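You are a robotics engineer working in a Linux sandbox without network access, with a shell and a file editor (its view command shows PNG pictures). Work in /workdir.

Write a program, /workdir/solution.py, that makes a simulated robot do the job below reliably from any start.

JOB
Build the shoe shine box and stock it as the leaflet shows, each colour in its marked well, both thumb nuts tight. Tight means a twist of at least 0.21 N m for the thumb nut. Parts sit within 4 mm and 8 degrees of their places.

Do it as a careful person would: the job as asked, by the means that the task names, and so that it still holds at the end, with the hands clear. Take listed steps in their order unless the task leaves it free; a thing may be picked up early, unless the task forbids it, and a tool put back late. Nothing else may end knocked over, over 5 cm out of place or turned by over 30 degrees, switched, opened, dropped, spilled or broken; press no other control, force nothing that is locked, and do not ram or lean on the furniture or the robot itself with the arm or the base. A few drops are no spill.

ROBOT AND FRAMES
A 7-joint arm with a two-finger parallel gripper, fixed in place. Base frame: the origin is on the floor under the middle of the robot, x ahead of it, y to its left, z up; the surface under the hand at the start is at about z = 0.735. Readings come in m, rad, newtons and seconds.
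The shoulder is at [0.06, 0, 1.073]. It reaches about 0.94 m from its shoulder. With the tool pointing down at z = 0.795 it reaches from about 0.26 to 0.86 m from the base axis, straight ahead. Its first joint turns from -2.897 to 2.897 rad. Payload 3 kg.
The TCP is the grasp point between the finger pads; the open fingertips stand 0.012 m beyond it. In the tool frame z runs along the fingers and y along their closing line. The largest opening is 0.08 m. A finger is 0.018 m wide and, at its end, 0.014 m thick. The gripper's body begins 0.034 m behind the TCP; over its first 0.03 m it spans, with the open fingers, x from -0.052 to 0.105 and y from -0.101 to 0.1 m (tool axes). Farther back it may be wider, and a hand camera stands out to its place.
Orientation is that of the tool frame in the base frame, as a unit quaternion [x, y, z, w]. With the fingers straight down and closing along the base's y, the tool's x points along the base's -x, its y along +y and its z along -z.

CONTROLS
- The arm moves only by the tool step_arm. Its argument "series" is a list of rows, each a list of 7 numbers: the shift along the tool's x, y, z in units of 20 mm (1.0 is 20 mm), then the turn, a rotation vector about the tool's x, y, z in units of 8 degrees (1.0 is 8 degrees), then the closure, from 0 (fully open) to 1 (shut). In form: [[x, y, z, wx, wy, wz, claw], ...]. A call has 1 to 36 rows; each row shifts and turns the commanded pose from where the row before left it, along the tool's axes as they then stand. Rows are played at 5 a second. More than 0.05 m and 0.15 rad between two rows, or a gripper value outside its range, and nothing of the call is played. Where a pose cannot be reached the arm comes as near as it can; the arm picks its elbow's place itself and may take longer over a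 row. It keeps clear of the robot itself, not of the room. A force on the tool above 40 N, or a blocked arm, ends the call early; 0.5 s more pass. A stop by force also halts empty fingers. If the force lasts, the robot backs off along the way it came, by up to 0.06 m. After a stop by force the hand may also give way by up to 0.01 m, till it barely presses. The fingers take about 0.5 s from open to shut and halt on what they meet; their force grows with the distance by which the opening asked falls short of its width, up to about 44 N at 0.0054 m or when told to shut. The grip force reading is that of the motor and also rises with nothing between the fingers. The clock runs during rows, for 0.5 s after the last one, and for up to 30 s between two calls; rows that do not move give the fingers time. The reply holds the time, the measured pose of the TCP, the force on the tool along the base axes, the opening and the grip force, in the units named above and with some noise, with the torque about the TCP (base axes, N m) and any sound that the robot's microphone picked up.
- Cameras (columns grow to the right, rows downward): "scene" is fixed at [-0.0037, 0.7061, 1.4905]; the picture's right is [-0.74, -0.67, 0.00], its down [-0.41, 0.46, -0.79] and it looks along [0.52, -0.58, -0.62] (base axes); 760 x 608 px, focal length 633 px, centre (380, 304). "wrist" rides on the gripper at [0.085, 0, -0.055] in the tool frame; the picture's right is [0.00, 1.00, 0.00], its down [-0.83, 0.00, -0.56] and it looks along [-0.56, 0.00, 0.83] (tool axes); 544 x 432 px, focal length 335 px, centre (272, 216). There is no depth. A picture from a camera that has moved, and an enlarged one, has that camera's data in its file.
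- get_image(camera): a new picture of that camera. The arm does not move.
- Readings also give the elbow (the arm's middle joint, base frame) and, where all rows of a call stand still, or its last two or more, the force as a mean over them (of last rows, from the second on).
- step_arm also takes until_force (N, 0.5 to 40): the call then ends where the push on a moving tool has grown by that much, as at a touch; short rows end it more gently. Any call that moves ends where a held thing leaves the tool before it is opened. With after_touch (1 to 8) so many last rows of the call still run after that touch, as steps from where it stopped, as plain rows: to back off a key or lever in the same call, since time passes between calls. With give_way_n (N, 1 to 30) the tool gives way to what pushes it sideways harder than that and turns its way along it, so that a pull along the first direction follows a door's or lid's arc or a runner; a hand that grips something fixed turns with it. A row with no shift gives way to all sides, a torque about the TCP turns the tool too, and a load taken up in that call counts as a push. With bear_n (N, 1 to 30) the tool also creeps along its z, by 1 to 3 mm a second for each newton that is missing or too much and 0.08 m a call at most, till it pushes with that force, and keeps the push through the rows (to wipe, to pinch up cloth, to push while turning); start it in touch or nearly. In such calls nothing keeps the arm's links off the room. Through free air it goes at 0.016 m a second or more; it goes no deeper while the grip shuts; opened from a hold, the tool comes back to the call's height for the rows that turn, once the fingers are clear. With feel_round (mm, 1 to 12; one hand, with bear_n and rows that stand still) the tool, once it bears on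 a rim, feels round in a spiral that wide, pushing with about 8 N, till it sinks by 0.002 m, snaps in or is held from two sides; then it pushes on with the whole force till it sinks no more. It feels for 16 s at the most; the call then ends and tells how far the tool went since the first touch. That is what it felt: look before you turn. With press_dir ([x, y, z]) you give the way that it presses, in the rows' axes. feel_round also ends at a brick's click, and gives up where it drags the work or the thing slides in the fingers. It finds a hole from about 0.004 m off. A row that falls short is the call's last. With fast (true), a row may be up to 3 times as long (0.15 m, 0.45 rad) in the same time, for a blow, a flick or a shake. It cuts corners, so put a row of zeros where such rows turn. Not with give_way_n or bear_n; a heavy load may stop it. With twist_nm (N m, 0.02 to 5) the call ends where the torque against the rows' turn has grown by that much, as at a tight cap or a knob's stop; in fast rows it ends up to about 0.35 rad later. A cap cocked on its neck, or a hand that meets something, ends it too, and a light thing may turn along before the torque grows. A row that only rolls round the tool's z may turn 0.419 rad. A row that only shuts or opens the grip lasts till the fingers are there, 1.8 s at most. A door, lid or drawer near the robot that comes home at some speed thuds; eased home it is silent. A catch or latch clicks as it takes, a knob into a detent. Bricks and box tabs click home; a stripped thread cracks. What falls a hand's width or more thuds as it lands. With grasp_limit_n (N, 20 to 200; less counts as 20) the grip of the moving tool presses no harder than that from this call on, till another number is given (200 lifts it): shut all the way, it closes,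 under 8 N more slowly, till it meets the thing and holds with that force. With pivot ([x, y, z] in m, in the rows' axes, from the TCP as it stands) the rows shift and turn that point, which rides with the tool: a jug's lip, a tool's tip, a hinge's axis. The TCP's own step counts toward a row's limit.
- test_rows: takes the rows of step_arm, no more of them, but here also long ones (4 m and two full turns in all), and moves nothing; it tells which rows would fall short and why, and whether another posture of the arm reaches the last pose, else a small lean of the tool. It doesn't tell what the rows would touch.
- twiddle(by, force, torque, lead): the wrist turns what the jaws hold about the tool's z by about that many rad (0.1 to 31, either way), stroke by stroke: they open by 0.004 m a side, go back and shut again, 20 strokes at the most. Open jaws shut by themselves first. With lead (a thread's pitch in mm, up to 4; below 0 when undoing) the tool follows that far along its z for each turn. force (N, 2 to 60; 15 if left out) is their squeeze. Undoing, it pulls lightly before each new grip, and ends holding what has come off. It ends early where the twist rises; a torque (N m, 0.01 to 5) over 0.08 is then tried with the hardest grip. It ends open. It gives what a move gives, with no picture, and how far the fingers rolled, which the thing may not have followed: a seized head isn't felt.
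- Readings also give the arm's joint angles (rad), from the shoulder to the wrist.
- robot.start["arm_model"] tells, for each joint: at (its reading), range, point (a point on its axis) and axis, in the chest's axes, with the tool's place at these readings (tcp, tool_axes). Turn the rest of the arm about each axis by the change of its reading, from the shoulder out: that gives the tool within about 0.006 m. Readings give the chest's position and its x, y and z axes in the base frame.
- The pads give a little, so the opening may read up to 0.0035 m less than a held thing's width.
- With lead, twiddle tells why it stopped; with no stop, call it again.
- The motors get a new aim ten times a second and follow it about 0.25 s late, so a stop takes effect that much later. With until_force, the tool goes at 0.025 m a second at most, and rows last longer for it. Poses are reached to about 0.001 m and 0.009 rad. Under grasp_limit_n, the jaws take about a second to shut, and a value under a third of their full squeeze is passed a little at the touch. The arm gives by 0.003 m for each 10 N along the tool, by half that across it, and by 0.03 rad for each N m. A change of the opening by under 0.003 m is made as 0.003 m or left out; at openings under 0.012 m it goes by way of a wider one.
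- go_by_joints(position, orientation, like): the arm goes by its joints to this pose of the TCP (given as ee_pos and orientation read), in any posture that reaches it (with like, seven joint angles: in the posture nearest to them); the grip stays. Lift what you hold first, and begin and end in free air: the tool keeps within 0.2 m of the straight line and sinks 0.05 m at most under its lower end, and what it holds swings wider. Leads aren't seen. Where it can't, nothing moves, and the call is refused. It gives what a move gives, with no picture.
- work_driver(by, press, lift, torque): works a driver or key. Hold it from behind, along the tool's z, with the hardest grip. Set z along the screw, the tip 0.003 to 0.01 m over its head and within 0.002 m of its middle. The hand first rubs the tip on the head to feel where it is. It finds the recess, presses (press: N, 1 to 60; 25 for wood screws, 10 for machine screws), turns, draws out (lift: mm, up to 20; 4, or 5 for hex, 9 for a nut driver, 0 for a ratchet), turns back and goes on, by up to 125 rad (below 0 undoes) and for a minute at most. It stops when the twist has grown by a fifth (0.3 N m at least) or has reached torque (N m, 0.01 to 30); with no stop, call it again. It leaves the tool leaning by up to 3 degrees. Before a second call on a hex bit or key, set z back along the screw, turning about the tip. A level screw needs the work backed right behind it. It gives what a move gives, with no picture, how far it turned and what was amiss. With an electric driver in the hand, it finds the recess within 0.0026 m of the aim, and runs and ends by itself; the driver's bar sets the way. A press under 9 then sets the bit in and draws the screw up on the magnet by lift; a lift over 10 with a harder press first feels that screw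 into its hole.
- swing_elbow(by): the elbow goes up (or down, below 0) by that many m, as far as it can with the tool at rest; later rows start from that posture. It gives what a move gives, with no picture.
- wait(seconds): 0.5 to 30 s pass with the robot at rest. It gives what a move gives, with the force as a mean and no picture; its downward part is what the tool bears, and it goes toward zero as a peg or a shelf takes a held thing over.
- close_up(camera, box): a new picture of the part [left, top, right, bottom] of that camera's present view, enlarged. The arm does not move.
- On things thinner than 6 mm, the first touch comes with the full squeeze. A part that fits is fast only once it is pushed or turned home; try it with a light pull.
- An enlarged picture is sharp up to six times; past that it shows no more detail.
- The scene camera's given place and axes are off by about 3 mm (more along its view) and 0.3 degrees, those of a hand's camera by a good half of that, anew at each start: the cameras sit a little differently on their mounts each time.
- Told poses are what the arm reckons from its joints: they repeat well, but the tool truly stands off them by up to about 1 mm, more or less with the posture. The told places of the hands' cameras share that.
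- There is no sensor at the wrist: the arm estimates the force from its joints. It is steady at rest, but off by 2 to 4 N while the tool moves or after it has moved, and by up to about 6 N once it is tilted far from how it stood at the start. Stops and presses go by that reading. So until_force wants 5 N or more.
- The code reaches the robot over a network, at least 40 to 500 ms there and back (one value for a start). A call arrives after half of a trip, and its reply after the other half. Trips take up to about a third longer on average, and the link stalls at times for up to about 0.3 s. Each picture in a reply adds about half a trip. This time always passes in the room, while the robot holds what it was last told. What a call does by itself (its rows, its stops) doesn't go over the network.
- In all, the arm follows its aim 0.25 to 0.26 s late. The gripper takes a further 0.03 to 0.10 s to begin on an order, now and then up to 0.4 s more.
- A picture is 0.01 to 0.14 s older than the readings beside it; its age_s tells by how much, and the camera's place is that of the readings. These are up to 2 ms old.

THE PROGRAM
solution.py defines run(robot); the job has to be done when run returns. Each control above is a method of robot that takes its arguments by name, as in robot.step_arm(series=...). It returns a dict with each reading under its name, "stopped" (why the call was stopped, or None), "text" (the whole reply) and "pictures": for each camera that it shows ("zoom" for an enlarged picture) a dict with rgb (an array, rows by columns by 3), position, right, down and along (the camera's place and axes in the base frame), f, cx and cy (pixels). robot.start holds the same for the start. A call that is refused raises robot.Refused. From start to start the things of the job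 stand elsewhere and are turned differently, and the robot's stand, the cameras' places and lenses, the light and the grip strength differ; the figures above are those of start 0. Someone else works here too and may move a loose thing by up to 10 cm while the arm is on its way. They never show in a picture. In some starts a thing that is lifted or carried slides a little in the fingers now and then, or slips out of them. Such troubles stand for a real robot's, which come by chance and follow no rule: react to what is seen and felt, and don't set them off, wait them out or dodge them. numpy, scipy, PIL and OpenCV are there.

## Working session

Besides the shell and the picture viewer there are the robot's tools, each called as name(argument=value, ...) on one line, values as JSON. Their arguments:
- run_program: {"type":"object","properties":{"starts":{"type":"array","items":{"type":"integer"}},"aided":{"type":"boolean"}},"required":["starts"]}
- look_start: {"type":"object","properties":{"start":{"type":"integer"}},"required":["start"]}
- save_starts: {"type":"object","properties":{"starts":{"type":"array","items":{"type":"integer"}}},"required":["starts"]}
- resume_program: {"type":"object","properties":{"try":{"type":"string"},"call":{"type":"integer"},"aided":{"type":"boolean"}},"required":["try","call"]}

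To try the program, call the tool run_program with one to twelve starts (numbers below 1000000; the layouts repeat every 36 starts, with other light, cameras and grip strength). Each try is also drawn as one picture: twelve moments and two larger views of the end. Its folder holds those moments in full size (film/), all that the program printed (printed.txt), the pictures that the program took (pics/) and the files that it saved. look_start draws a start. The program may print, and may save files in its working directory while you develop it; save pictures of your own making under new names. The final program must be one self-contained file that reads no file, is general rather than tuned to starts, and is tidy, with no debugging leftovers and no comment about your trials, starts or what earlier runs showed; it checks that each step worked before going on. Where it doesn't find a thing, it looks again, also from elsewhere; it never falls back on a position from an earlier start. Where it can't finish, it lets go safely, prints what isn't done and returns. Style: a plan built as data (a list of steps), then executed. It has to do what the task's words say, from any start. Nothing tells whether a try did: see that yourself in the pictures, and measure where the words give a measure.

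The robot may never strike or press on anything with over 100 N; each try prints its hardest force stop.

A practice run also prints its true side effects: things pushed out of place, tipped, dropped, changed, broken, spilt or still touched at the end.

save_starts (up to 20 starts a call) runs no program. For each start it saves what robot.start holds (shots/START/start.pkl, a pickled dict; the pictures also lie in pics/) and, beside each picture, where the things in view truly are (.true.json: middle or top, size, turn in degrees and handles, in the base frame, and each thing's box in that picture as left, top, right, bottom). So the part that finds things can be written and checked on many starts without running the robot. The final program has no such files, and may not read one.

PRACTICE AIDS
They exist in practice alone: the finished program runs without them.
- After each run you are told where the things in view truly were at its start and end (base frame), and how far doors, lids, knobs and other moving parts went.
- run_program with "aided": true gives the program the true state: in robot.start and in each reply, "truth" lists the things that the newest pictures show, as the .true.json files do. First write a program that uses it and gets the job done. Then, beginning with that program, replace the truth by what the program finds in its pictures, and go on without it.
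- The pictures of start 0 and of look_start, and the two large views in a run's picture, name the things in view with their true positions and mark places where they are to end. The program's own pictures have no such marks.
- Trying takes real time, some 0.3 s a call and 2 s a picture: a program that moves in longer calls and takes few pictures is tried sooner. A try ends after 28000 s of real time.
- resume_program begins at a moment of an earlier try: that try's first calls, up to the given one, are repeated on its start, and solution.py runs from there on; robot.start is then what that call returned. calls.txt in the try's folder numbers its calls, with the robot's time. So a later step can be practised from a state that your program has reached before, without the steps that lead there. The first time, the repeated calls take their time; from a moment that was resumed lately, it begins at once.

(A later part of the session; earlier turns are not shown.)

```bash
cd /workdir && cat src/c_arm.py src/d_sight.py
```

```text
# ---------------------------------------------------------------------------------------------- the arm

class Chain:
    """Kinematics of the arm, for many postures at once."""

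    REST = np.array([0, 0, 0, 2.2, 0, 1.0, 0])

    def __init__(self, model, chest):
        self.at, self.axes = np.array(model["at"]), unit(np.array(model["axis"]))
        self.points = np.array(model["point"]) + chest
        self.low, self.high = np.array(model["range"]).T
        self.tool = pose(np.array(model["tcp"]) + chest, Rotation.from_matrix(np.transpose(model["tool_axes"])).as_matrix())
        self.shoulder = self.points[0]
        self.cross = np.cross(np.eye(3), self.axes[:, None])

    def forward(self, q):
        """Tool poses, and each joint's point and axis."""
        R, p = np.tile(np.eye(3), (len(q), 1, 1)), np.zeros((len(q), 3))
        points, axes = [], []
        for K, point, axis, angle in zip(self.cross, self.points, self.axes, (q - self.at).T[..., None, None]):
            points.append(R @ point + p)
            axes.append(R @ axis)
            R = R @ (np.eye(3) + np.sin(angle) * K + (1 - np.cos(angle)) * (K @ K))
            p = points[-1] - R @ point
        return pose(p, R) @ self.tool, np.stack(points, 1), np.stack(axes, 1)

    def solve(self, goals, q, rounds=25, relax=0.0):
        """Postures near q that reach the goals, and which of them do. Relax keeps the joints off their stops."""
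        q = np.array(np.broadcast_to(q, (len(goals), 7)))
        for left in range(rounds, -1, -1):
            T, points, axes = self.forward(q)
            spins = 0.3 * turn_vector(goals[:, :3, :3] @ np.swapaxes(T[:, :3, :3], 1, 2))
            error = np.concatenate([goals[:, :3, 3] - T[:, :3, 3], spins], 1)
            if left == 0:
                return q, np.linalg.norm(error, axis=1) < 0.5 * MM
            J = np.concatenate([np.cross(axes, T[:, None, :3, 3] - points), 0.3 * axes], 2)
            pull = np.maximum(self.low + 0.5 - q, 0) - np.maximum(q - self.high + 0.5, 0)
            pull[:, 2] -= 0.3 * q[:, 2]
            pull *= relax * (left > 5)
            rest = error - np.einsum("nij,ni->nj", J, pull)
            step = pull + (J @ np.linalg.solve(np.swapaxes(J, 1, 2) @ J + 2e-4 * np.eye(6), rest[..., None]))[..., 0]
            q = np.clip(q + step / np.maximum(1, np.abs(step).max(1, keepdims=True) / 0.4), self.low, self.high)

    def postures(self, goals):
        """An elbow-up posture for each goal, and how far its joints keep from their stops (below 0: no reach)."""
        best, room = np.zeros((len(goals), 7)), np.full(len(goals), -1.0)
        for roll in (0.0, 1.5, -1.5):
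            todo = np.flatnonzero(room < 0.25)
            if len(todo) == 0:
                break
            q = np.tile(self.REST, (len(todo), 1))
            q[:, 0], q[:, 4] = heading(place(goals[todo], -0.2 * Z) - self.shoulder), roll
            off = np.swapaxes(self.forward(q)[0][:, :3, :3], 1, 2) @ goals[todo, :3, :3]
            twist = np.arctan2(off[:, 1, 0] - off[:, 0, 1], off[:, 0, 0] + off[:, 1, 1])
            middle = (self.low[6] + self.high[6]) / 2
            q[:, 6] = (twist - middle + np.pi) % (2 * np.pi) - np.pi + middle
            q, reached = self.solve(goals[todo], q, 30, relax=0.4)
            found = np.where(reached, self.room(q), -1)
            better = found > room[todo]
            best[todo[better]], room[todo[better]] = q[better], found[better]
        return best, room

    def room(self, q):
        """The least angle left to a stop; a nearly straight elbow and a far swung one count as stops."""
        stops = np.minimum(q - self.low, self.high - q).min(-1)
        return np.minimum.reduce([stops, q[..., 3] - 0.55, 1.9 - np.abs(q[..., 2]), 1.9 - np.abs(q[..., 4]) + 0.6])


class Arm:
    """Moves the tool to poses. Rows are steps from the commanded pose, so that pose is kept beside the measured one."""

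    def __init__(self, robot):
        self.robot = robot
        self.chain = Chain(robot.start["arm_model"], np.round(robot.start["chest position"], 3))
        self.claw, self.trim = 0.0, np.eye(3)
        self.note(robot.start)
        self.aim = self.tool

    def note(self, reply):
        self.reply = reply
        self.q, self.gap = np.array(reply["joint angles"]), reply["finger_gap"]
        self.force = np.array(reply.get("mean force", reply["ft_force"]))
        told = Rotation.from_quat(reply["orientation"]).as_matrix()
        finer = self.chain.forward(self.q[None])[0][0, :3, :3]
        self.read_axes = finer if np.abs(finer - told).max() < 0.006 else told
        self.tool = pose(reply["ee_pos"], self.read_axes @ self.trim)
        return reply["stopped"]

    def retrim(self, axes):
        """Takes the tool's axes from a finer source; later readings go on from there."""
        self.trim, self.tool = self.read_axes.T @ axes, pose(self.tool[:3, 3], axes)

    def call(self, control, **arguments):
        try:
            return self.note(getattr(self.robot, control)(**arguments))
        except self.robot.Refused as refusal:
            raise Trouble(f"{control} was refused: {refusal}") from None

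    def follow(self, poses, **options):
        """Plays one row for each pose; returns why it stopped early, if it did."""
        for first in range(0, len(poses), 36):
            rows = []
            for T in poses[first:first + 36]:
                step = inverse(self.aim) @ T
                rows.append([*(step[:3, 3] / 0.02).tolist(), *(turn_vector(step[:3, :3]) / (8 * DEG)).tolist(), self.claw])
                self.aim = T
            try:
                stopped = self.call("step_arm", series=rows, **options)
            finally:
                distance, angle = gap_between(self.aim, self.tool)
                if distance > 2.5 * MM or angle > 0.02:
                    self.aim = self.tool
            if stopped:
                self.aim = self.tool
                return stopped
        return None

    def move(self, goal, stride=0.03, rest=0, **options):
        """A straight move, eased in and out where it is long."""
        way = list(steps_between(self.aim, goal, stride))
        if stride > 0.01 and gap_between(self.aim, goal)[0] > 0.015:
            way = [between(self.aim, way[0], 0.35), *way[:-1], between(goal, [self.aim, *way][-2], 0.3), goal]
        return self.follow(way + [goal] * rest, **options)

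    def jump(self, q):
        """Goes to a posture by the joints, or, if that is refused, by rows along the same way."""
        way = self.chain.forward(np.linspace(self.q, q, 3 + int(np.abs(q - self.q).sum() / 0.12)))[0]
        goal = way[-1]
        try:
            stopped = self.call("go_by_joints", position=goal[:3, 3].tolist(), like=q.tolist(),
                                orientation=Rotation.from_matrix(goal[:3, :3]).as_quat().tolist())
        except Trouble:
            return self.follow([T for a, b in zip(way, way[1:]) for T in steps_between(a, b, 0.045)])
        self.aim = self.tool if stopped or gap_between(goal, self.tool)[0] > 2.5 * MM else goal
        return stopped

    def grip(self, gap, rows=1, **options):
        self.claw = float(np.clip(1 - gap / OPEN, 0, 1))
        return self.follow([self.aim] * rows, **options)

    def pause(self, seconds=0.5):
        self.call("wait", seconds=seconds)



# ---------------------------------------------------------------------------------------------- seeing

def hand_pieces(tool, gap):
    """The hand as shapes with their poses."""
    return [(PALM, tool), *[(FINGER, tool @ spin(side) @ pose(gap / 2 * Y)) for side in (0, np.pi)]]


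def camera_pose(picture):
    axes = np.transpose([picture[name] for name in ("right", "down", "along")])
    return pose(picture["position"], Rotation.from_matrix(axes).as_matrix())


class View:
    """One picture of the hand camera, which rides on the tool at the pose lens."""

    def __init__(self, picture, tool, gap, lens):
        self.rgb, self.tool, self.gap, self.pose = picture["rgb"], tool, gap, tool @ lens
        self.f, self.centre = picture["f"], np.array([picture["cx"], picture["cy"]]) - 0.5
        self.blurs = {}

    @property
    def eye(self):
        return self.pose[:3, 3]

    def blurred(self, sigma):
        sigma = 0.7 * 1.2 ** np.round(np.log(np.clip(sigma / 0.7, 1, 4)) / np.log(1.2))
        if sigma not in self.blurs:
            self.blurs = {**dict(list(self.blurs.items())[-1:]), sigma: cv2.GaussianBlur(self.rgb.astype(np.float32), (0, 0), sigma)}
        return self.blurs[sigma]

    def project(self, points):
        lens = np.array([[self.f, 0, self.centre[0]], [0, self.f, self.centre[1]], Z]) @ inverse(self.pose)[:3]
        local = lens[:, :3].astype(points.dtype) @ points.reshape(-1, 3).T + lens[:, 3:].astype(points.dtype)
        return np.stack(local[:2] / np.maximum(local[2], MM), -1).reshape(points.shape[:-1] + (2,))

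    def frames(self, pixels, border=2):
        return ((pixels > border) & (pixels < np.array(self.rgb.shape[1::-1]) - 1 - border)).all(-1)

    def shows(self, points, blockers=()):
        """Which points lie in the picture, with neither the hand nor a blocker (shape, pose) in front."""
        seen = self.frames(self.project(points))
        for margin, pieces in ((1.5 * MM, hand_pieces(self.tool, self.gap)), (0.7 * MM, blockers)):
            for shape, T in pieces:
                seen[seen] = ~shape.hides(place(inverse(T), self.eye), carry(inverse(T), points[seen]), margin)
        return seen


def sample(image, pixels):
    """The image's values at pixels (rows, columns, 2)."""
    return cv2.remap(image, pixels.astype(np.float32), None, cv2.INTER_LINEAR, borderMode=cv2.BORDER_REPLICATE)


def sample_many(image, pixels):
    return np.concatenate([sample(image, pixels[first:first + 30000]) for first in range(0, len(pixels), 30000)])


Marks = namedtuple("Marks", "points across pixel offsets strengths")


def edge_marks(view, shape, T, blockers, reach):
    """For each visible edge point of the shape, the colour steps that the picture has within reach across the edge."""
    points, directions, printed = shape.edges(place(inverse(T), view.eye))
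    points, directions = carry(T, points), directions @ T[:3, :3].T
    seen = view.shows(points, blockers) & (np.linalg.norm(np.cross(unit(points - view.eye), directions), axis=1) > 0.25)
    points, directions, printed = points[seen], directions[seen], printed[seen]
    if len(points) == 0:
        return Marks(points, points, np.zeros(0), np.zeros((0, 31)), np.zeros((0, 31)))
    across = unit(np.cross(points - view.eye, directions))
    pixels = view.project(points)
    sideways, along = [(view.project(points + 0.1 * MM * way) - pixels) / (0.1 * MM) for way in (across, directions)]
    pixel = 1 / np.linalg.norm(sideways, axis=1)
    stride = np.maximum(reach / 16, 0.6 * pixel)[:, None]
    steps = np.arange(-18, 19)
    track = pixels[:, None] + (steps * stride)[..., None] * sideways[:, None]
    image = view.blurred(np.median(stride[:, 0] / pixel))
    colours = np.mean([sample(image, track + k * unit(along)[:, None]) for k in (-2.4, -1.2, 0, 1.2, 2.4)], 0)
    slope, ridge = colours[:, 3:-1] - colours[:, 1:-3], colours[:, 2:-2] - (colours[:, 4:] + colours[:, :-4]) / 2
    change = np.linalg.norm(np.where(printed[:, None, None], ridge, slope), axis=2)
    before, here, after = change[:, :-2], change[:, 1:-1], change[:, 2:]
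    peak = (here > before) & (here >= after) & view.frames(track[:, 3:-3], 0)
    offsets = (steps[3:-3] + peak * 0.5 * (before - after) / np.minimum(before - 2 * here + after, -1e-6)) * stride
    contrast = (here / (4 + 0.06 * colours[:, 3:-3].mean(2))) ** 2
    return Marks(points, across, pixel, offsets, peak * contrast / (1 + contrast))


def agree(marks, slopes, leeway, start, reach):
    """The step that lays the edges on their marks, held towards start by the leeway of each of its values."""
    step = np.zeros(len(leeway))
    noise = np.hypot(0.6 * marks.pixel, 0.2 * MM)
    for share in (0.5, 0.35, 0.25, 0.18, 0.12, 0.12):
        spread = np.maximum(share * reach, 1.3 * noise)
        miss = marks.offsets - (slopes @ step)[:, None]
        belief = marks.strengths * np.exp(-0.5 * (miss / spread[:, None]) ** 2)
        belief = belief ** 2 / ((belief ** 2).sum(1, keepdims=True) + 0.05)
        weighted = slopes / (spread ** 2)[:, None]
        step = np.linalg.solve(weighted.T @ (slopes * belief.sum(1)[:, None]) + np.diag(leeway ** -2.0),
                               weighted.T @ (belief * marks.offsets).sum(1) + start / leeway ** 2)
    miss = (marks.offsets - (slopes @ step)[:, None]) / (1.6 * noise[:, None])
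    return step, (marks.strengths * np.exp(-0.5 * miss ** 2)).max(1)


def slopes_of(marks, T):
    """How far each edge point moves across its edge as the frame T is nudged."""
    return np.hstack([marks.across @ T[:3, :3], np.cross(marks.points - T[:3, 3], marks.across) @ T[:3, :3]])


def step_between(A, B):
    D = inverse(A) @ B
    return np.concatenate([D[:3, 3], turn_vector(D[:3, :3])])


def joined(marks):
    return Marks(*(np.concatenate(part) for part in zip(*marks)))


Fit = namedtuple("Fit", "pose quality count")


def fit(shape, T, views, leeway, blockers=(), reaches=(5, 3, 1.5, 1.5)):
    """The pose near T at which the shape's edges lie on those in the views, and the share of them that do.

    The leeway is in millimetres and degrees, along and about the shape's own axes through its middle.
    """
    leeway, centre = np.array(leeway) * np.repeat([MM, DEG], 3) + 1e-7, pose(shape.middle)
    first = T = T @ centre
    for reach in reaches:
        marks = joined(edge_marks(view, shape, T @ inverse(centre), blockers, reach * MM) for view in views)
        step, matches = agree(marks, slopes_of(marks, T), leeway, step_between(T, first), reach * MM)
        T = nudged(T, step)
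    return Fit(T @ inverse(centre), matches.sum() / (len(matches) + 3), len(matches))


def best_fit(shape, starts, views, leeway, blockers=()):
    """The best of the fits from many starting poses."""
    rough = sorted((fit(shape, T, views, leeway, reaches=(5, 3)) for T in starts), key=lambda f: -f.quality)
    return max((fit(shape, f.pose, views, leeway, blockers, (3, 2, 1.5, 1)) for f in rough[:4]), key=lambda f: f.quality)


def calibrate(T, views, blockers):
    """Fits the base together with the camera's place on its mount; corrects the views and returns both."""
    leeway = np.array([20, 20, 0.5, 0.02, 0.02, 10, 3, 3, 3, 0.3, 0.3, 0.3]) * np.tile(np.repeat([MM, DEG], 3), 2)
    first, mount = T, pose()
    for reach in np.array([8, 5, 3, 2, 1.5, 1.5]) * MM:
        marks = [edge_marks(view, BASE, T, blockers, reach) for view in views]
        slopes = np.concatenate([np.hstack([slopes_of(m, T), -slopes_of(m, view.pose)]) for m, view in zip(marks, views)])
        start = np.concatenate([step_between(T, first), step_between(mount, pose())])
        step, matches = agree(joined(marks), slopes, leeway, start, reach)
        T, mount = nudged(T, step[:6]), nudged(mount, step[6:])
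        for view in views:
            view.pose = nudged(view.pose, step[6:])
    return Fit(T, matches.mean(), len(matches)), mount
```

```bash
cd /workdir && cat src/e_search.py src/f_things.py
```

```text
# ---------------------------------------------------------------------------------------------- searching

# Each paint is a few tones, as mean and spread of (brightness, warmth, redness) against the bare table's.
PAINTS = {
    "wood": [((-0.03, -0.03, 0), (0.13, 0.035, 0.012)), ((-0.15, 0.03, 0), (0.16, 0.04, 0.014)),
             ((-0.35, 0.1, 0.05), (0.14, 0.04, 0.015)), ((-0.65, 0.11, 0.05), (0.17, 0.05, 0.02)),
             ((-0.5, 0.22, 0.11), (0.2, 0.07, 0.022)), ((-0.7, 0.1, 0.12), (0.2, 0.08, 0.022))],
    "black": [((-1.6, -0.25, 0.05), (0.45, 0.13, 0.035)), ((-0.8, -0.17, 0.02), (0.3, 0.09, 0.03))],
    "brown": [((-1.2, 0.25, 0.2), (0.4, 0.19, 0.047)), ((-0.4, 0, 0.13), (0.25, 0.11, 0.035))],
    "cream": [((0.1, -0.15, 0), (0.13, 0.04, 0.013)), ((-0.3, -0.08, 0), (0.22, 0.04, 0.016))],
    "white": [((0.22, -0.34, 0.03), (0.13, 0.04, 0.013)), ((-0.1, -0.29, 0.04), (0.2, 0.06, 0.015))],
    "blue": [((-0.7, -1.1, -0.03), (0.3, 0.28, 0.06))],
    "yellow": [((-0.4, 0.7, -0.22), (0.3, 0.2, 0.08))],
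    "red": [((-0.8, 0.43, 0.66), (0.25, 0.13, 0.16))],
    "green": [((-0.65, -0.43, -0.57), (0.25, 0.15, 0.17))],
}


def paint_maps(view):
    """The picture's tones, and for each paint how likely (0 to 255) each pixel is to show it."""
    red, green, blue = np.moveaxis(np.log(cv2.GaussianBlur(view.rgb.astype(np.float32), (0, 0), 0.8) + 8), 2, 0)
    tones = np.stack([green, red - blue, red - 1.6 * green + 0.6 * blue], -1)
    some = tones[::3, ::3].reshape(-1, 3)
    wood = some[(np.abs(some[:, 1] - 0.45) < 0.25) & (np.abs(some[:, 2] + 0.05) < 0.08)]
    wood = wood if len(wood) > 100 else some
    tones -= np.median(wood[wood[:, 0] >= np.percentile(wood[:, 0], 60)], 0)
    odds = {paint: sum((1 + (((tones - np.float32(mean)) / np.float32(spread)) ** 2).sum(-1) / 8) ** -5 / np.float32(np.prod(spread))
                       for mean, spread in known) for paint, known in PAINTS.items()}
    odds["wood"] *= 2
    total = sum(odds.values()) + 0.3
    return (tones / (0.25, 0.12, 0.08)).astype(np.float16), {paint: (255 * value / total).astype(np.uint8) for paint, value in odds.items()}


class Survey:
    """Several views of one stretch of table, searched for things."""

    def __init__(self, views):
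        self.views = views
        self.tones, self.paints = zip(*map(paint_maps, views))
        self.clear = [self._clear(view) for view in views]
        self.random = np.random.default_rng(0)
        spots = np.array([view.eye + view.pose[:3, 2] * (TABLE - view.eye[2]) / view.pose[2, 2] for view in views])
        self.xs, self.ys = (np.arange(low - 0.35, high + 0.35, 4 * MM) for low, high in zip(spots.min(0), spots.max(0)[:2]))

    @staticmethod
    def _clear(view):
        """1 for the pixels that no finger hides."""
        clear = np.ones(view.rgb.shape[:2], np.float32)
        for finger, T in hand_pieces(view.tool, view.gap)[1:]:
            pixels = view.project(carry(T, finger.skin + 2 * MM * finger.normals))
            cv2.fillConvexPoly(clear, cv2.convexHull(pixels.astype(np.int32)), 0)
        return cv2.copyMakeBorder(clear[1:-1, 1:-1], 1, 1, 1, 1, cv2.BORDER_CONSTANT, value=0)

    def _plane(self, height):
        return np.stack(np.broadcast_arrays(self.xs, self.ys[:, None], TABLE + height), -1).astype(np.float32)

    def _slants(self, height):
        """The edges that the views show on a level plane, as strength times (cos, sin) of twice their angle."""
        total, count = 0, 1.0
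        for view, clear in zip(self.views, self.clear):
            pixels = view.project(self._plane(height))
            image = np.log(sample(cv2.GaussianBlur(view.rgb, (0, 0), 1.2), pixels).astype(np.float32) + 30)
            dx, dy = (cv2.Sobel(image, cv2.CV_32F, *way) for way in ((1, 0), (0, 1)))
            slant = np.stack([(dy * dy - dx * dx).sum(2), -2 * (dx * dy).sum(2)], -1)
            seen = cv2.erode(sample(clear, pixels), np.ones((3, 3)))[..., None]
            total, count = total + seen * slant / (np.linalg.norm(slant, axis=2, keepdims=True) + 0.5), count + seen
        return cv2.GaussianBlur(total / count, (0, 0), 0.6)

    def by_outline(self, shape, heights=(0,), avoid=(), count=5):
        """The level poses, at one of the heights and clear of the poses to avoid, at which the level edges match best."""
        points, directions, _ = shape.edges(Z)
        lying = np.abs(directions[:, 2]) < 0.01
        points, directions, half = points[lying], directions[lying], int(np.linalg.norm(shape.high[:2]) / (4 * MM)) + 2
        tiers = np.round(points[:, 2] / (4 * MM)) * 4 * MM
        found, taken = [], sum(np.linalg.norm(self._plane(0) - T[:3, 3], axis=2) < 0.22 for T in avoid)
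        for height in heights:
            fields = {tier: cv2.split(self._slants(height + tier)) for tier in np.unique(tiers) if (tiers == tier).sum() > 40}
            for yaw in around(120):
                cells = np.round(carry(spin(yaw), points)[:, :2] / (4 * MM)).astype(int) + half
                angles, score = 2 * (heading(directions) + yaw), np.float32(-1e3 * taken)
                for tier, field_pair in fields.items():
                    for slants, wanted in zip(field_pair, (np.cos(angles), np.sin(angles))):
                        kernel = np.zeros((2 * half + 1,) * 2, np.float32)
                        kernel[cells[tiers == tier, 1], cells[tiers == tier, 0]] = wanted[tiers == tier]
                        score = score + cv2.filter2D(slants, -1, kernel, borderType=cv2.BORDER_CONSTANT)
                for _ in range(2):
                    _, best, _, (column, row) = cv2.minMaxLoc(score)
                    found.append((best, flat(self.xs[column], self.ys[row], yaw, TABLE + height)))
                    cv2.circle(score, (column, row), 15, -1e3, -1)
        scores, poses = (np.array(part) for part in zip(*found))
        return poses[leaders(carry(poses, np.array([shape.low, shape.high])), scores, 0.03, count)]

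    def _likeness(self, shape, poses, images, width):
        """How clearly the paint ends at the shape's outline, looking this far to either side, for each pose."""
        scores, count = 0, 0.7
        points, first, second = np.moveaxis(self.random.permutation(shape.rims)[:250 if width > 3 * MM else None], 1, 0).astype(np.float32)
        inward, poses = min(width, 0.15 * np.median(shape.high - shape.low)), poses.astype(np.float32)
        for view, image, clear in zip(self.views, images, self.clear):
            eyes = place(inverse(poses), view.eye).astype(np.float32)
            a, b = (eyes @ normals.T - (normals * points).sum(1) for normals in (first, second))
            which, rim = np.nonzero((a * b < 0) | (np.arange(len(points)) == 0))
            outward = unit(first[rim] * np.abs(b[which, rim, None]) + second[rim] * np.abs(a[which, rim, None]))
            at, outward = (np.einsum("nij,nj->ni", poses[which, :3, :3], v) for v in (points[rim], outward))
            pixels = view.project((at + poses[which, :3, 3])[:, None] + np.float32([[-inward], [width]]) * outward[:, None])
            values = sample_many(image, pixels)
            step, seen = values[:, 0] - values[:, 1], sample_many(clear, pixels[:, :1])[:, 0]
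            contrast = np.einsum("ni,ni->n", step[:, :3], step[:, :3])
            merit = 0.45 * step[:, 3] + 0.15 * values[:, 0, 3] + 0.4 * contrast / (1 + contrast)
            total, shown, merit = (np.bincount(which, v, len(poses)) for v in (None, seen, seen * merit))
            weight = np.clip(2 * shown / total - 0.5, 0, 1)
            scores, count = scores + weight * merit / (shown + 1e-9), count + weight
        return scores / count

    def spots(self, shape, paint, count):
        """The points in space at which the views agree on a patch of the paint."""
        width = np.median(shape.high - shape.low) / (4 * MM)
        heights = np.arange(0.012, max(shape.high[2], 0.04) + 0.005, 0.009)
        layers = []
        for height in heights:
            total, seen = 0, 1.0
            for view, paints, clear in zip(self.views, self.paints, self.clear):
                pixels = view.project(self._plane(height))
                image, shown = sample(paints[paint], pixels).astype(np.float32), sample(clear, pixels)
                patch = cv2.blur(image, (3, 3)) - cv2.blur(image, (int(1.5 * width) * 2 + 1,) * 2)
                total, seen = total + shown * np.sqrt(np.maximum(patch, 0)), seen + shown
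            layers.append(total / seen)
        best, layer = np.max(layers, 0), np.argmax(layers, 0)
        spots = []
        for _ in range(count):
            column, row = cv2.minMaxLoc(best)[3]
            spots.append((self.xs[column], self.ys[row], TABLE + heights[layer[row, column]]))
            cv2.circle(best, (column, row), int(max(width, 7)), 0, -1)
        return np.array(spots)

    def by_paint(self, look, paint, spots, count):
        """The poses near the spots, low over the table, at which the look's outline suits the paint best."""
        shape, size = look.shape, look.shape.high - look.shape.low
        images = [np.dstack([tones, (0.65 * paints[paint] + 0.35 * (255 - paints["wood"])) / 255]).astype(np.float32)
                  for tones, paints in zip(self.tones, self.paints)]
        tries = 40 + 4 * len(look.attitudes)
        poses = pose(np.repeat(spots, tries, 0), np.resize(look.attitudes, (tries * len(spots), 3, 3)))
        poses = poses @ pose(-shape.middle + self.random.uniform(-0.35, 0.35, (len(poses), 3)) * size)
        ends = shape.middle + np.outer((-0.5, 0.5), size[2] * Z if len(shape.profile) else size * X)
        strides = np.geomspace(max(0.01, 0.13 * np.median(size)), MM, 8 + int(size.max() / 0.05))
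        for stride in strides:
            lowest = (poses[:, 2, :3] @ shape.corners.T).min(1) + poses[:, 2, 3] - TABLE - shape.low[2]
            poses[:, 2, 3] += np.clip(lowest, -MM, look.highest) - lowest
            scores = self._likeness(shape, poses, images, MM + 0.45 * stride) - 2 * np.clip(lowest - 0.01, 0, 0.02)
            kept = leaders(carry(poses, ends), scores, 0.015 + 0.03 * (stride < 2 * MM), count + int(min(stride, 0.01) / MM))
            best = poses[kept], scores[kept]
            steps = self.random.normal(size=(len(kept), 24, 6)) * stride
            steps *= np.concatenate([0.35 + np.minimum(size, 0.2) / 0.1, 1.4 * np.array(look.sway) / size.max()])
            steps[:, 0] = 0
            poses = (nudged((poses[kept] @ pose(shape.middle))[:, None], steps) @ pose(-shape.middle)).reshape(-1, 4, 4)
        return best

    def share(self, shape, T, paint):
        """How much of what the views show of the shape has the paint."""
        total, count = 0, 1e-6
        points, normals = carry(T, shape.skin), shape.normals @ T[:3, :3].T
        for view, paints, clear in zip(self.views, self.paints, self.clear):
            pixels = view.project(points)[None]
            weight = np.maximum((normals * unit(view.eye - points)).sum(1) - 0.3, 0) * sample(clear, pixels)[0]
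            total, count = total + weight @ sample(paints[paint], pixels)[0] / 255, count + weight.sum()
        return total / count


def leaders(marks, scores, apart, count):
    """The indices of the best scores whose marks (points) lie apart."""
    scores, kept = scores.copy(), []
    while len(kept) < count and scores.max() > -np.inf:
        kept.append(scores.argmax())
        scores[np.linalg.norm(marks - marks[kept[-1]], axis=2).max(1) < apart] = -np.inf
    return kept


# ---------------------------------------------------------------------------------------------- the things

# A look is one way in which a thing may stand or lie: the piece of it that shows its paint, the attitudes to
# start from, how freely these vary about its three axes, and how high it may rest.
Look = namedtuple("Look", "shape attitudes sway highest", defaults=[0.037])


def tipped(degrees, count):
    return np.concatenate([turn(np.outer(around(count), Z)) @ turn(angle * DEG * X) for angle in degrees])


def disc_looks(shape):
    return [Look(shape, tipped([0], 1), (0, 0, 0)), Look(shape, tipped([18], 8), (0.5, 0.5, 0))]


def stick_looks(top, shape):
    return [Look(top, tipped([0], 1), (0, 0, 0)), Look(shape, tipped([65, 80, 90], 24), (1, 1, 0))]


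def panel_looks(shape):
    return [Look(shape, tipped([0], 48), (0, 0, 1)), Look(shape, tipped([-90, -25, 25, 90], 36), (3, 1, 1))]


Grips = namedtuple("Grips", "width holds costs")


def grips(width, spots, tilts, depths, flips=(0,), cost=0):
    """Tool poses in a part's frame, and their costs, from spots (x, z) of one width and the depths of these in the fingers."""
    spot, tilt, depth, flip = grid(range(len(spots)), tilts, depths, flips)
    x, z = np.array(spots)[spot].T
    poses = flat(x * MM, 0, flip * np.pi, z * MM) @ pose(R=tool_axes(0 * tilt, tilt * DEG)) @ pose(np.outer(-depth * MM, Z))
    costs = np.minimum((tilt / 30) ** 2, 1.5 + np.abs(tilt) / 30) + (x / 45) ** 2 + (depth - min(depths)) / 2.5 + spot / 20
    return Grips(width * MM, poses, cost + costs)


@dataclass(eq=False)
class Kind:
    """A kind of part. A fit of it counts from the quality sure on.

    Its seat takes it from entry above its place on; it may be let go as much as a drop too high.
    """
    name: str
    shape: Shape
    looks: list
    sure: float
    grips: list
    entry: float
    drops: tuple = (0,)
    spins: int = 1

    @property
    def round(self):
        return len(self.shape.profile) > 0

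    def leeway(self, millimetres, degrees):
        return [millimetres] * 3 + [degrees, degrees, 0 if self.round else degrees]


ALL_TILTS = np.array([0, *np.outer([10, 20, 30, 40, 50, 60, 75, 90, 105, 120, 135, 155, 180], (1, -1)).ravel()])
SOME_TILTS = ALL_TILTS[:7]

TINS = Kind("tin", TIN, disc_looks(LID), 0.55, [grips(44, [(0, 14), (0, 10.5)], ALL_TILTS, (5, 8, 10))], 7.7 * MM, (0, 3 * MM), 24)
BOTTLES = Kind("bottle", BOTTLE, stick_looks(BOTTLE, BOTTLE), 0.42,
               [grips(21, [(0, 83)], ALL_TILTS, (3, 7)), grips(30, [(0, 50), (0, 35), (0, 18)], ALL_TILTS[7:], (2, 7), cost=0.5)],
               16 * MM, (0,), 24)
DAUBERS = Kind("dauber", DAUBER, stick_looks(BRUSH, DAUBER), 0.36,
               [grips(24, [(0, 65)], ALL_TILTS, (3, 6, 8)), grips(14, [(0, 40), (0, 25), (0, 12)], ALL_TILTS[9:], (3, 7), cost=2)],
               16 * MM, (0,), 24)
NUTS = Kind("thumb nut", NUT, disc_looks(NUT), 0.52, [grips(29, [(0, 10.5)], ALL_TILTS, (5, 7, 9))], 8 * MM, (0,), 24)
SIDES = Kind("side panel", SIDE, panel_looks(SIDE), 0.5,
             [grips(8, [(x, z) for z in (36, 43) for x in (24, -24, 34, -34, 46, -46)], SOME_TILTS, (3, 6), (0, 1))],
             54 * MM, (0, 4 * MM))
DIVIDERS = Kind("divider", DIVIDER, panel_looks(DIVIDER), 0.5,
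                [grips(8, [(x, z) for z in (40, 46) for x in (0, 21, -21)], SOME_TILTS, (3, 7))],
                52 * MM, (0, 4 * MM, 8 * MM, 12 * MM), 2)
ENDS = Kind("end panel", END, panel_looks(END), 0.5,
            [grips(8, [(x, z) for z in (110, 117) for x in (0, 18, -18, 24, -24)], SOME_TILTS, (3, 6))], 54 * MM, (0, 4 * MM), 2)
RESTS = Kind("foot rest", REST, [], 0.48, [grips(54, [(x, 6) for x in (0, 20, -20)], SOME_TILTS, (6,), (0, 1))], 28 * MM)


@dataclass(eq=False)
class Thing:
    """One part. Once lost it has no pose and is sought near where it was; once in its seat it has the step that put it there."""
    kind: Kind
    paint: str
    pose: np.ndarray = None
    near: np.ndarray = None
    step: object = None
    home: np.ndarray = None
    moves: int = 0
    misses: list = field(default_factory=list)

    @property
    def solid(self):
        return self.kind.shape, self.pose

    @property
    def centre(self):
        return place(self.pose, self.kind.shape.middle)

    def __str__(self):
        return f"{self.paint} {self.kind.name}"


Find = namedtuple("Find", "merit kind paint pose")


def overlap(shape, T, others):
    """The share of the shape's core that lies inside any of the others (shape, pose)."""
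    points = carry(T, shape.skin[::3] - 3.5 * MM * shape.normals[::3])
    return max([np.mean(other.distance(carry(inverse(U), points)) < 0) for other, U in others], default=0)


def finds(survey, thing, known):
    """What may be this thing in the survey, apart from the known things (shape, pose); places where it was missed count less."""
    kind, paint = thing.kind, thing.paint
    spots = survey.spots(kind.shape, paint, 40)
    for shape, T in known:
        if shape is LEAFLET:
            spots = spots[~np.all([shape.hides(place(inverse(T), v.eye), carry(inverse(T), spots), 3 * MM) for v in survey.views], 0)]
    for look in kind.looks if len(spots) else ():
        for T, likeness in zip(*survey.by_paint(look, paint, spots[:12 if kind.round else 16], 3)):
            if likeness > 0.2 and overlap(kind.shape, T, known) < 0.45:
                twins = [T, T @ spin(np.pi)] if kind is SIDES else [T]
                best = max((fit(kind.shape, U, survey.views, kind.leeway(4, 6 if any(look.sway[:2]) else 1), reaches=(4, 3, 2))
                            for U in twins), key=lambda f: f.quality)
                missed = sum(np.linalg.norm(miss - place(best.pose, kind.shape.middle)) < 0.03 for miss in thing.misses)
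                merit = likeness + best.quality + 0.5 * survey.share(look.shape, best.pose, paint) - 0.2 * min(missed, 2)
                yield Find(merit, kind, paint, best.pose)


def identify(survey, wanted, known):
    """Gives poses to those of the wanted things that the survey shows, the most evident first."""
    taken = []
    found = [find for thing in {(t.kind, t.paint): t for t in wanted}.values() for find in finds(survey, thing, known)]
    for merit, kind, paint, T in sorted(found, key=lambda f: -f.merit):
        thing = next((t for t in wanted if t.pose is None and (t.kind, t.paint) == (kind, paint)), None)
        if thing and merit > 0.9 and overlap(kind.shape, T, known) < 0.45 and overlap(kind.shape, T, taken) < 0.05:
            thing.pose = T
            taken.append((kind.shape, T))
```

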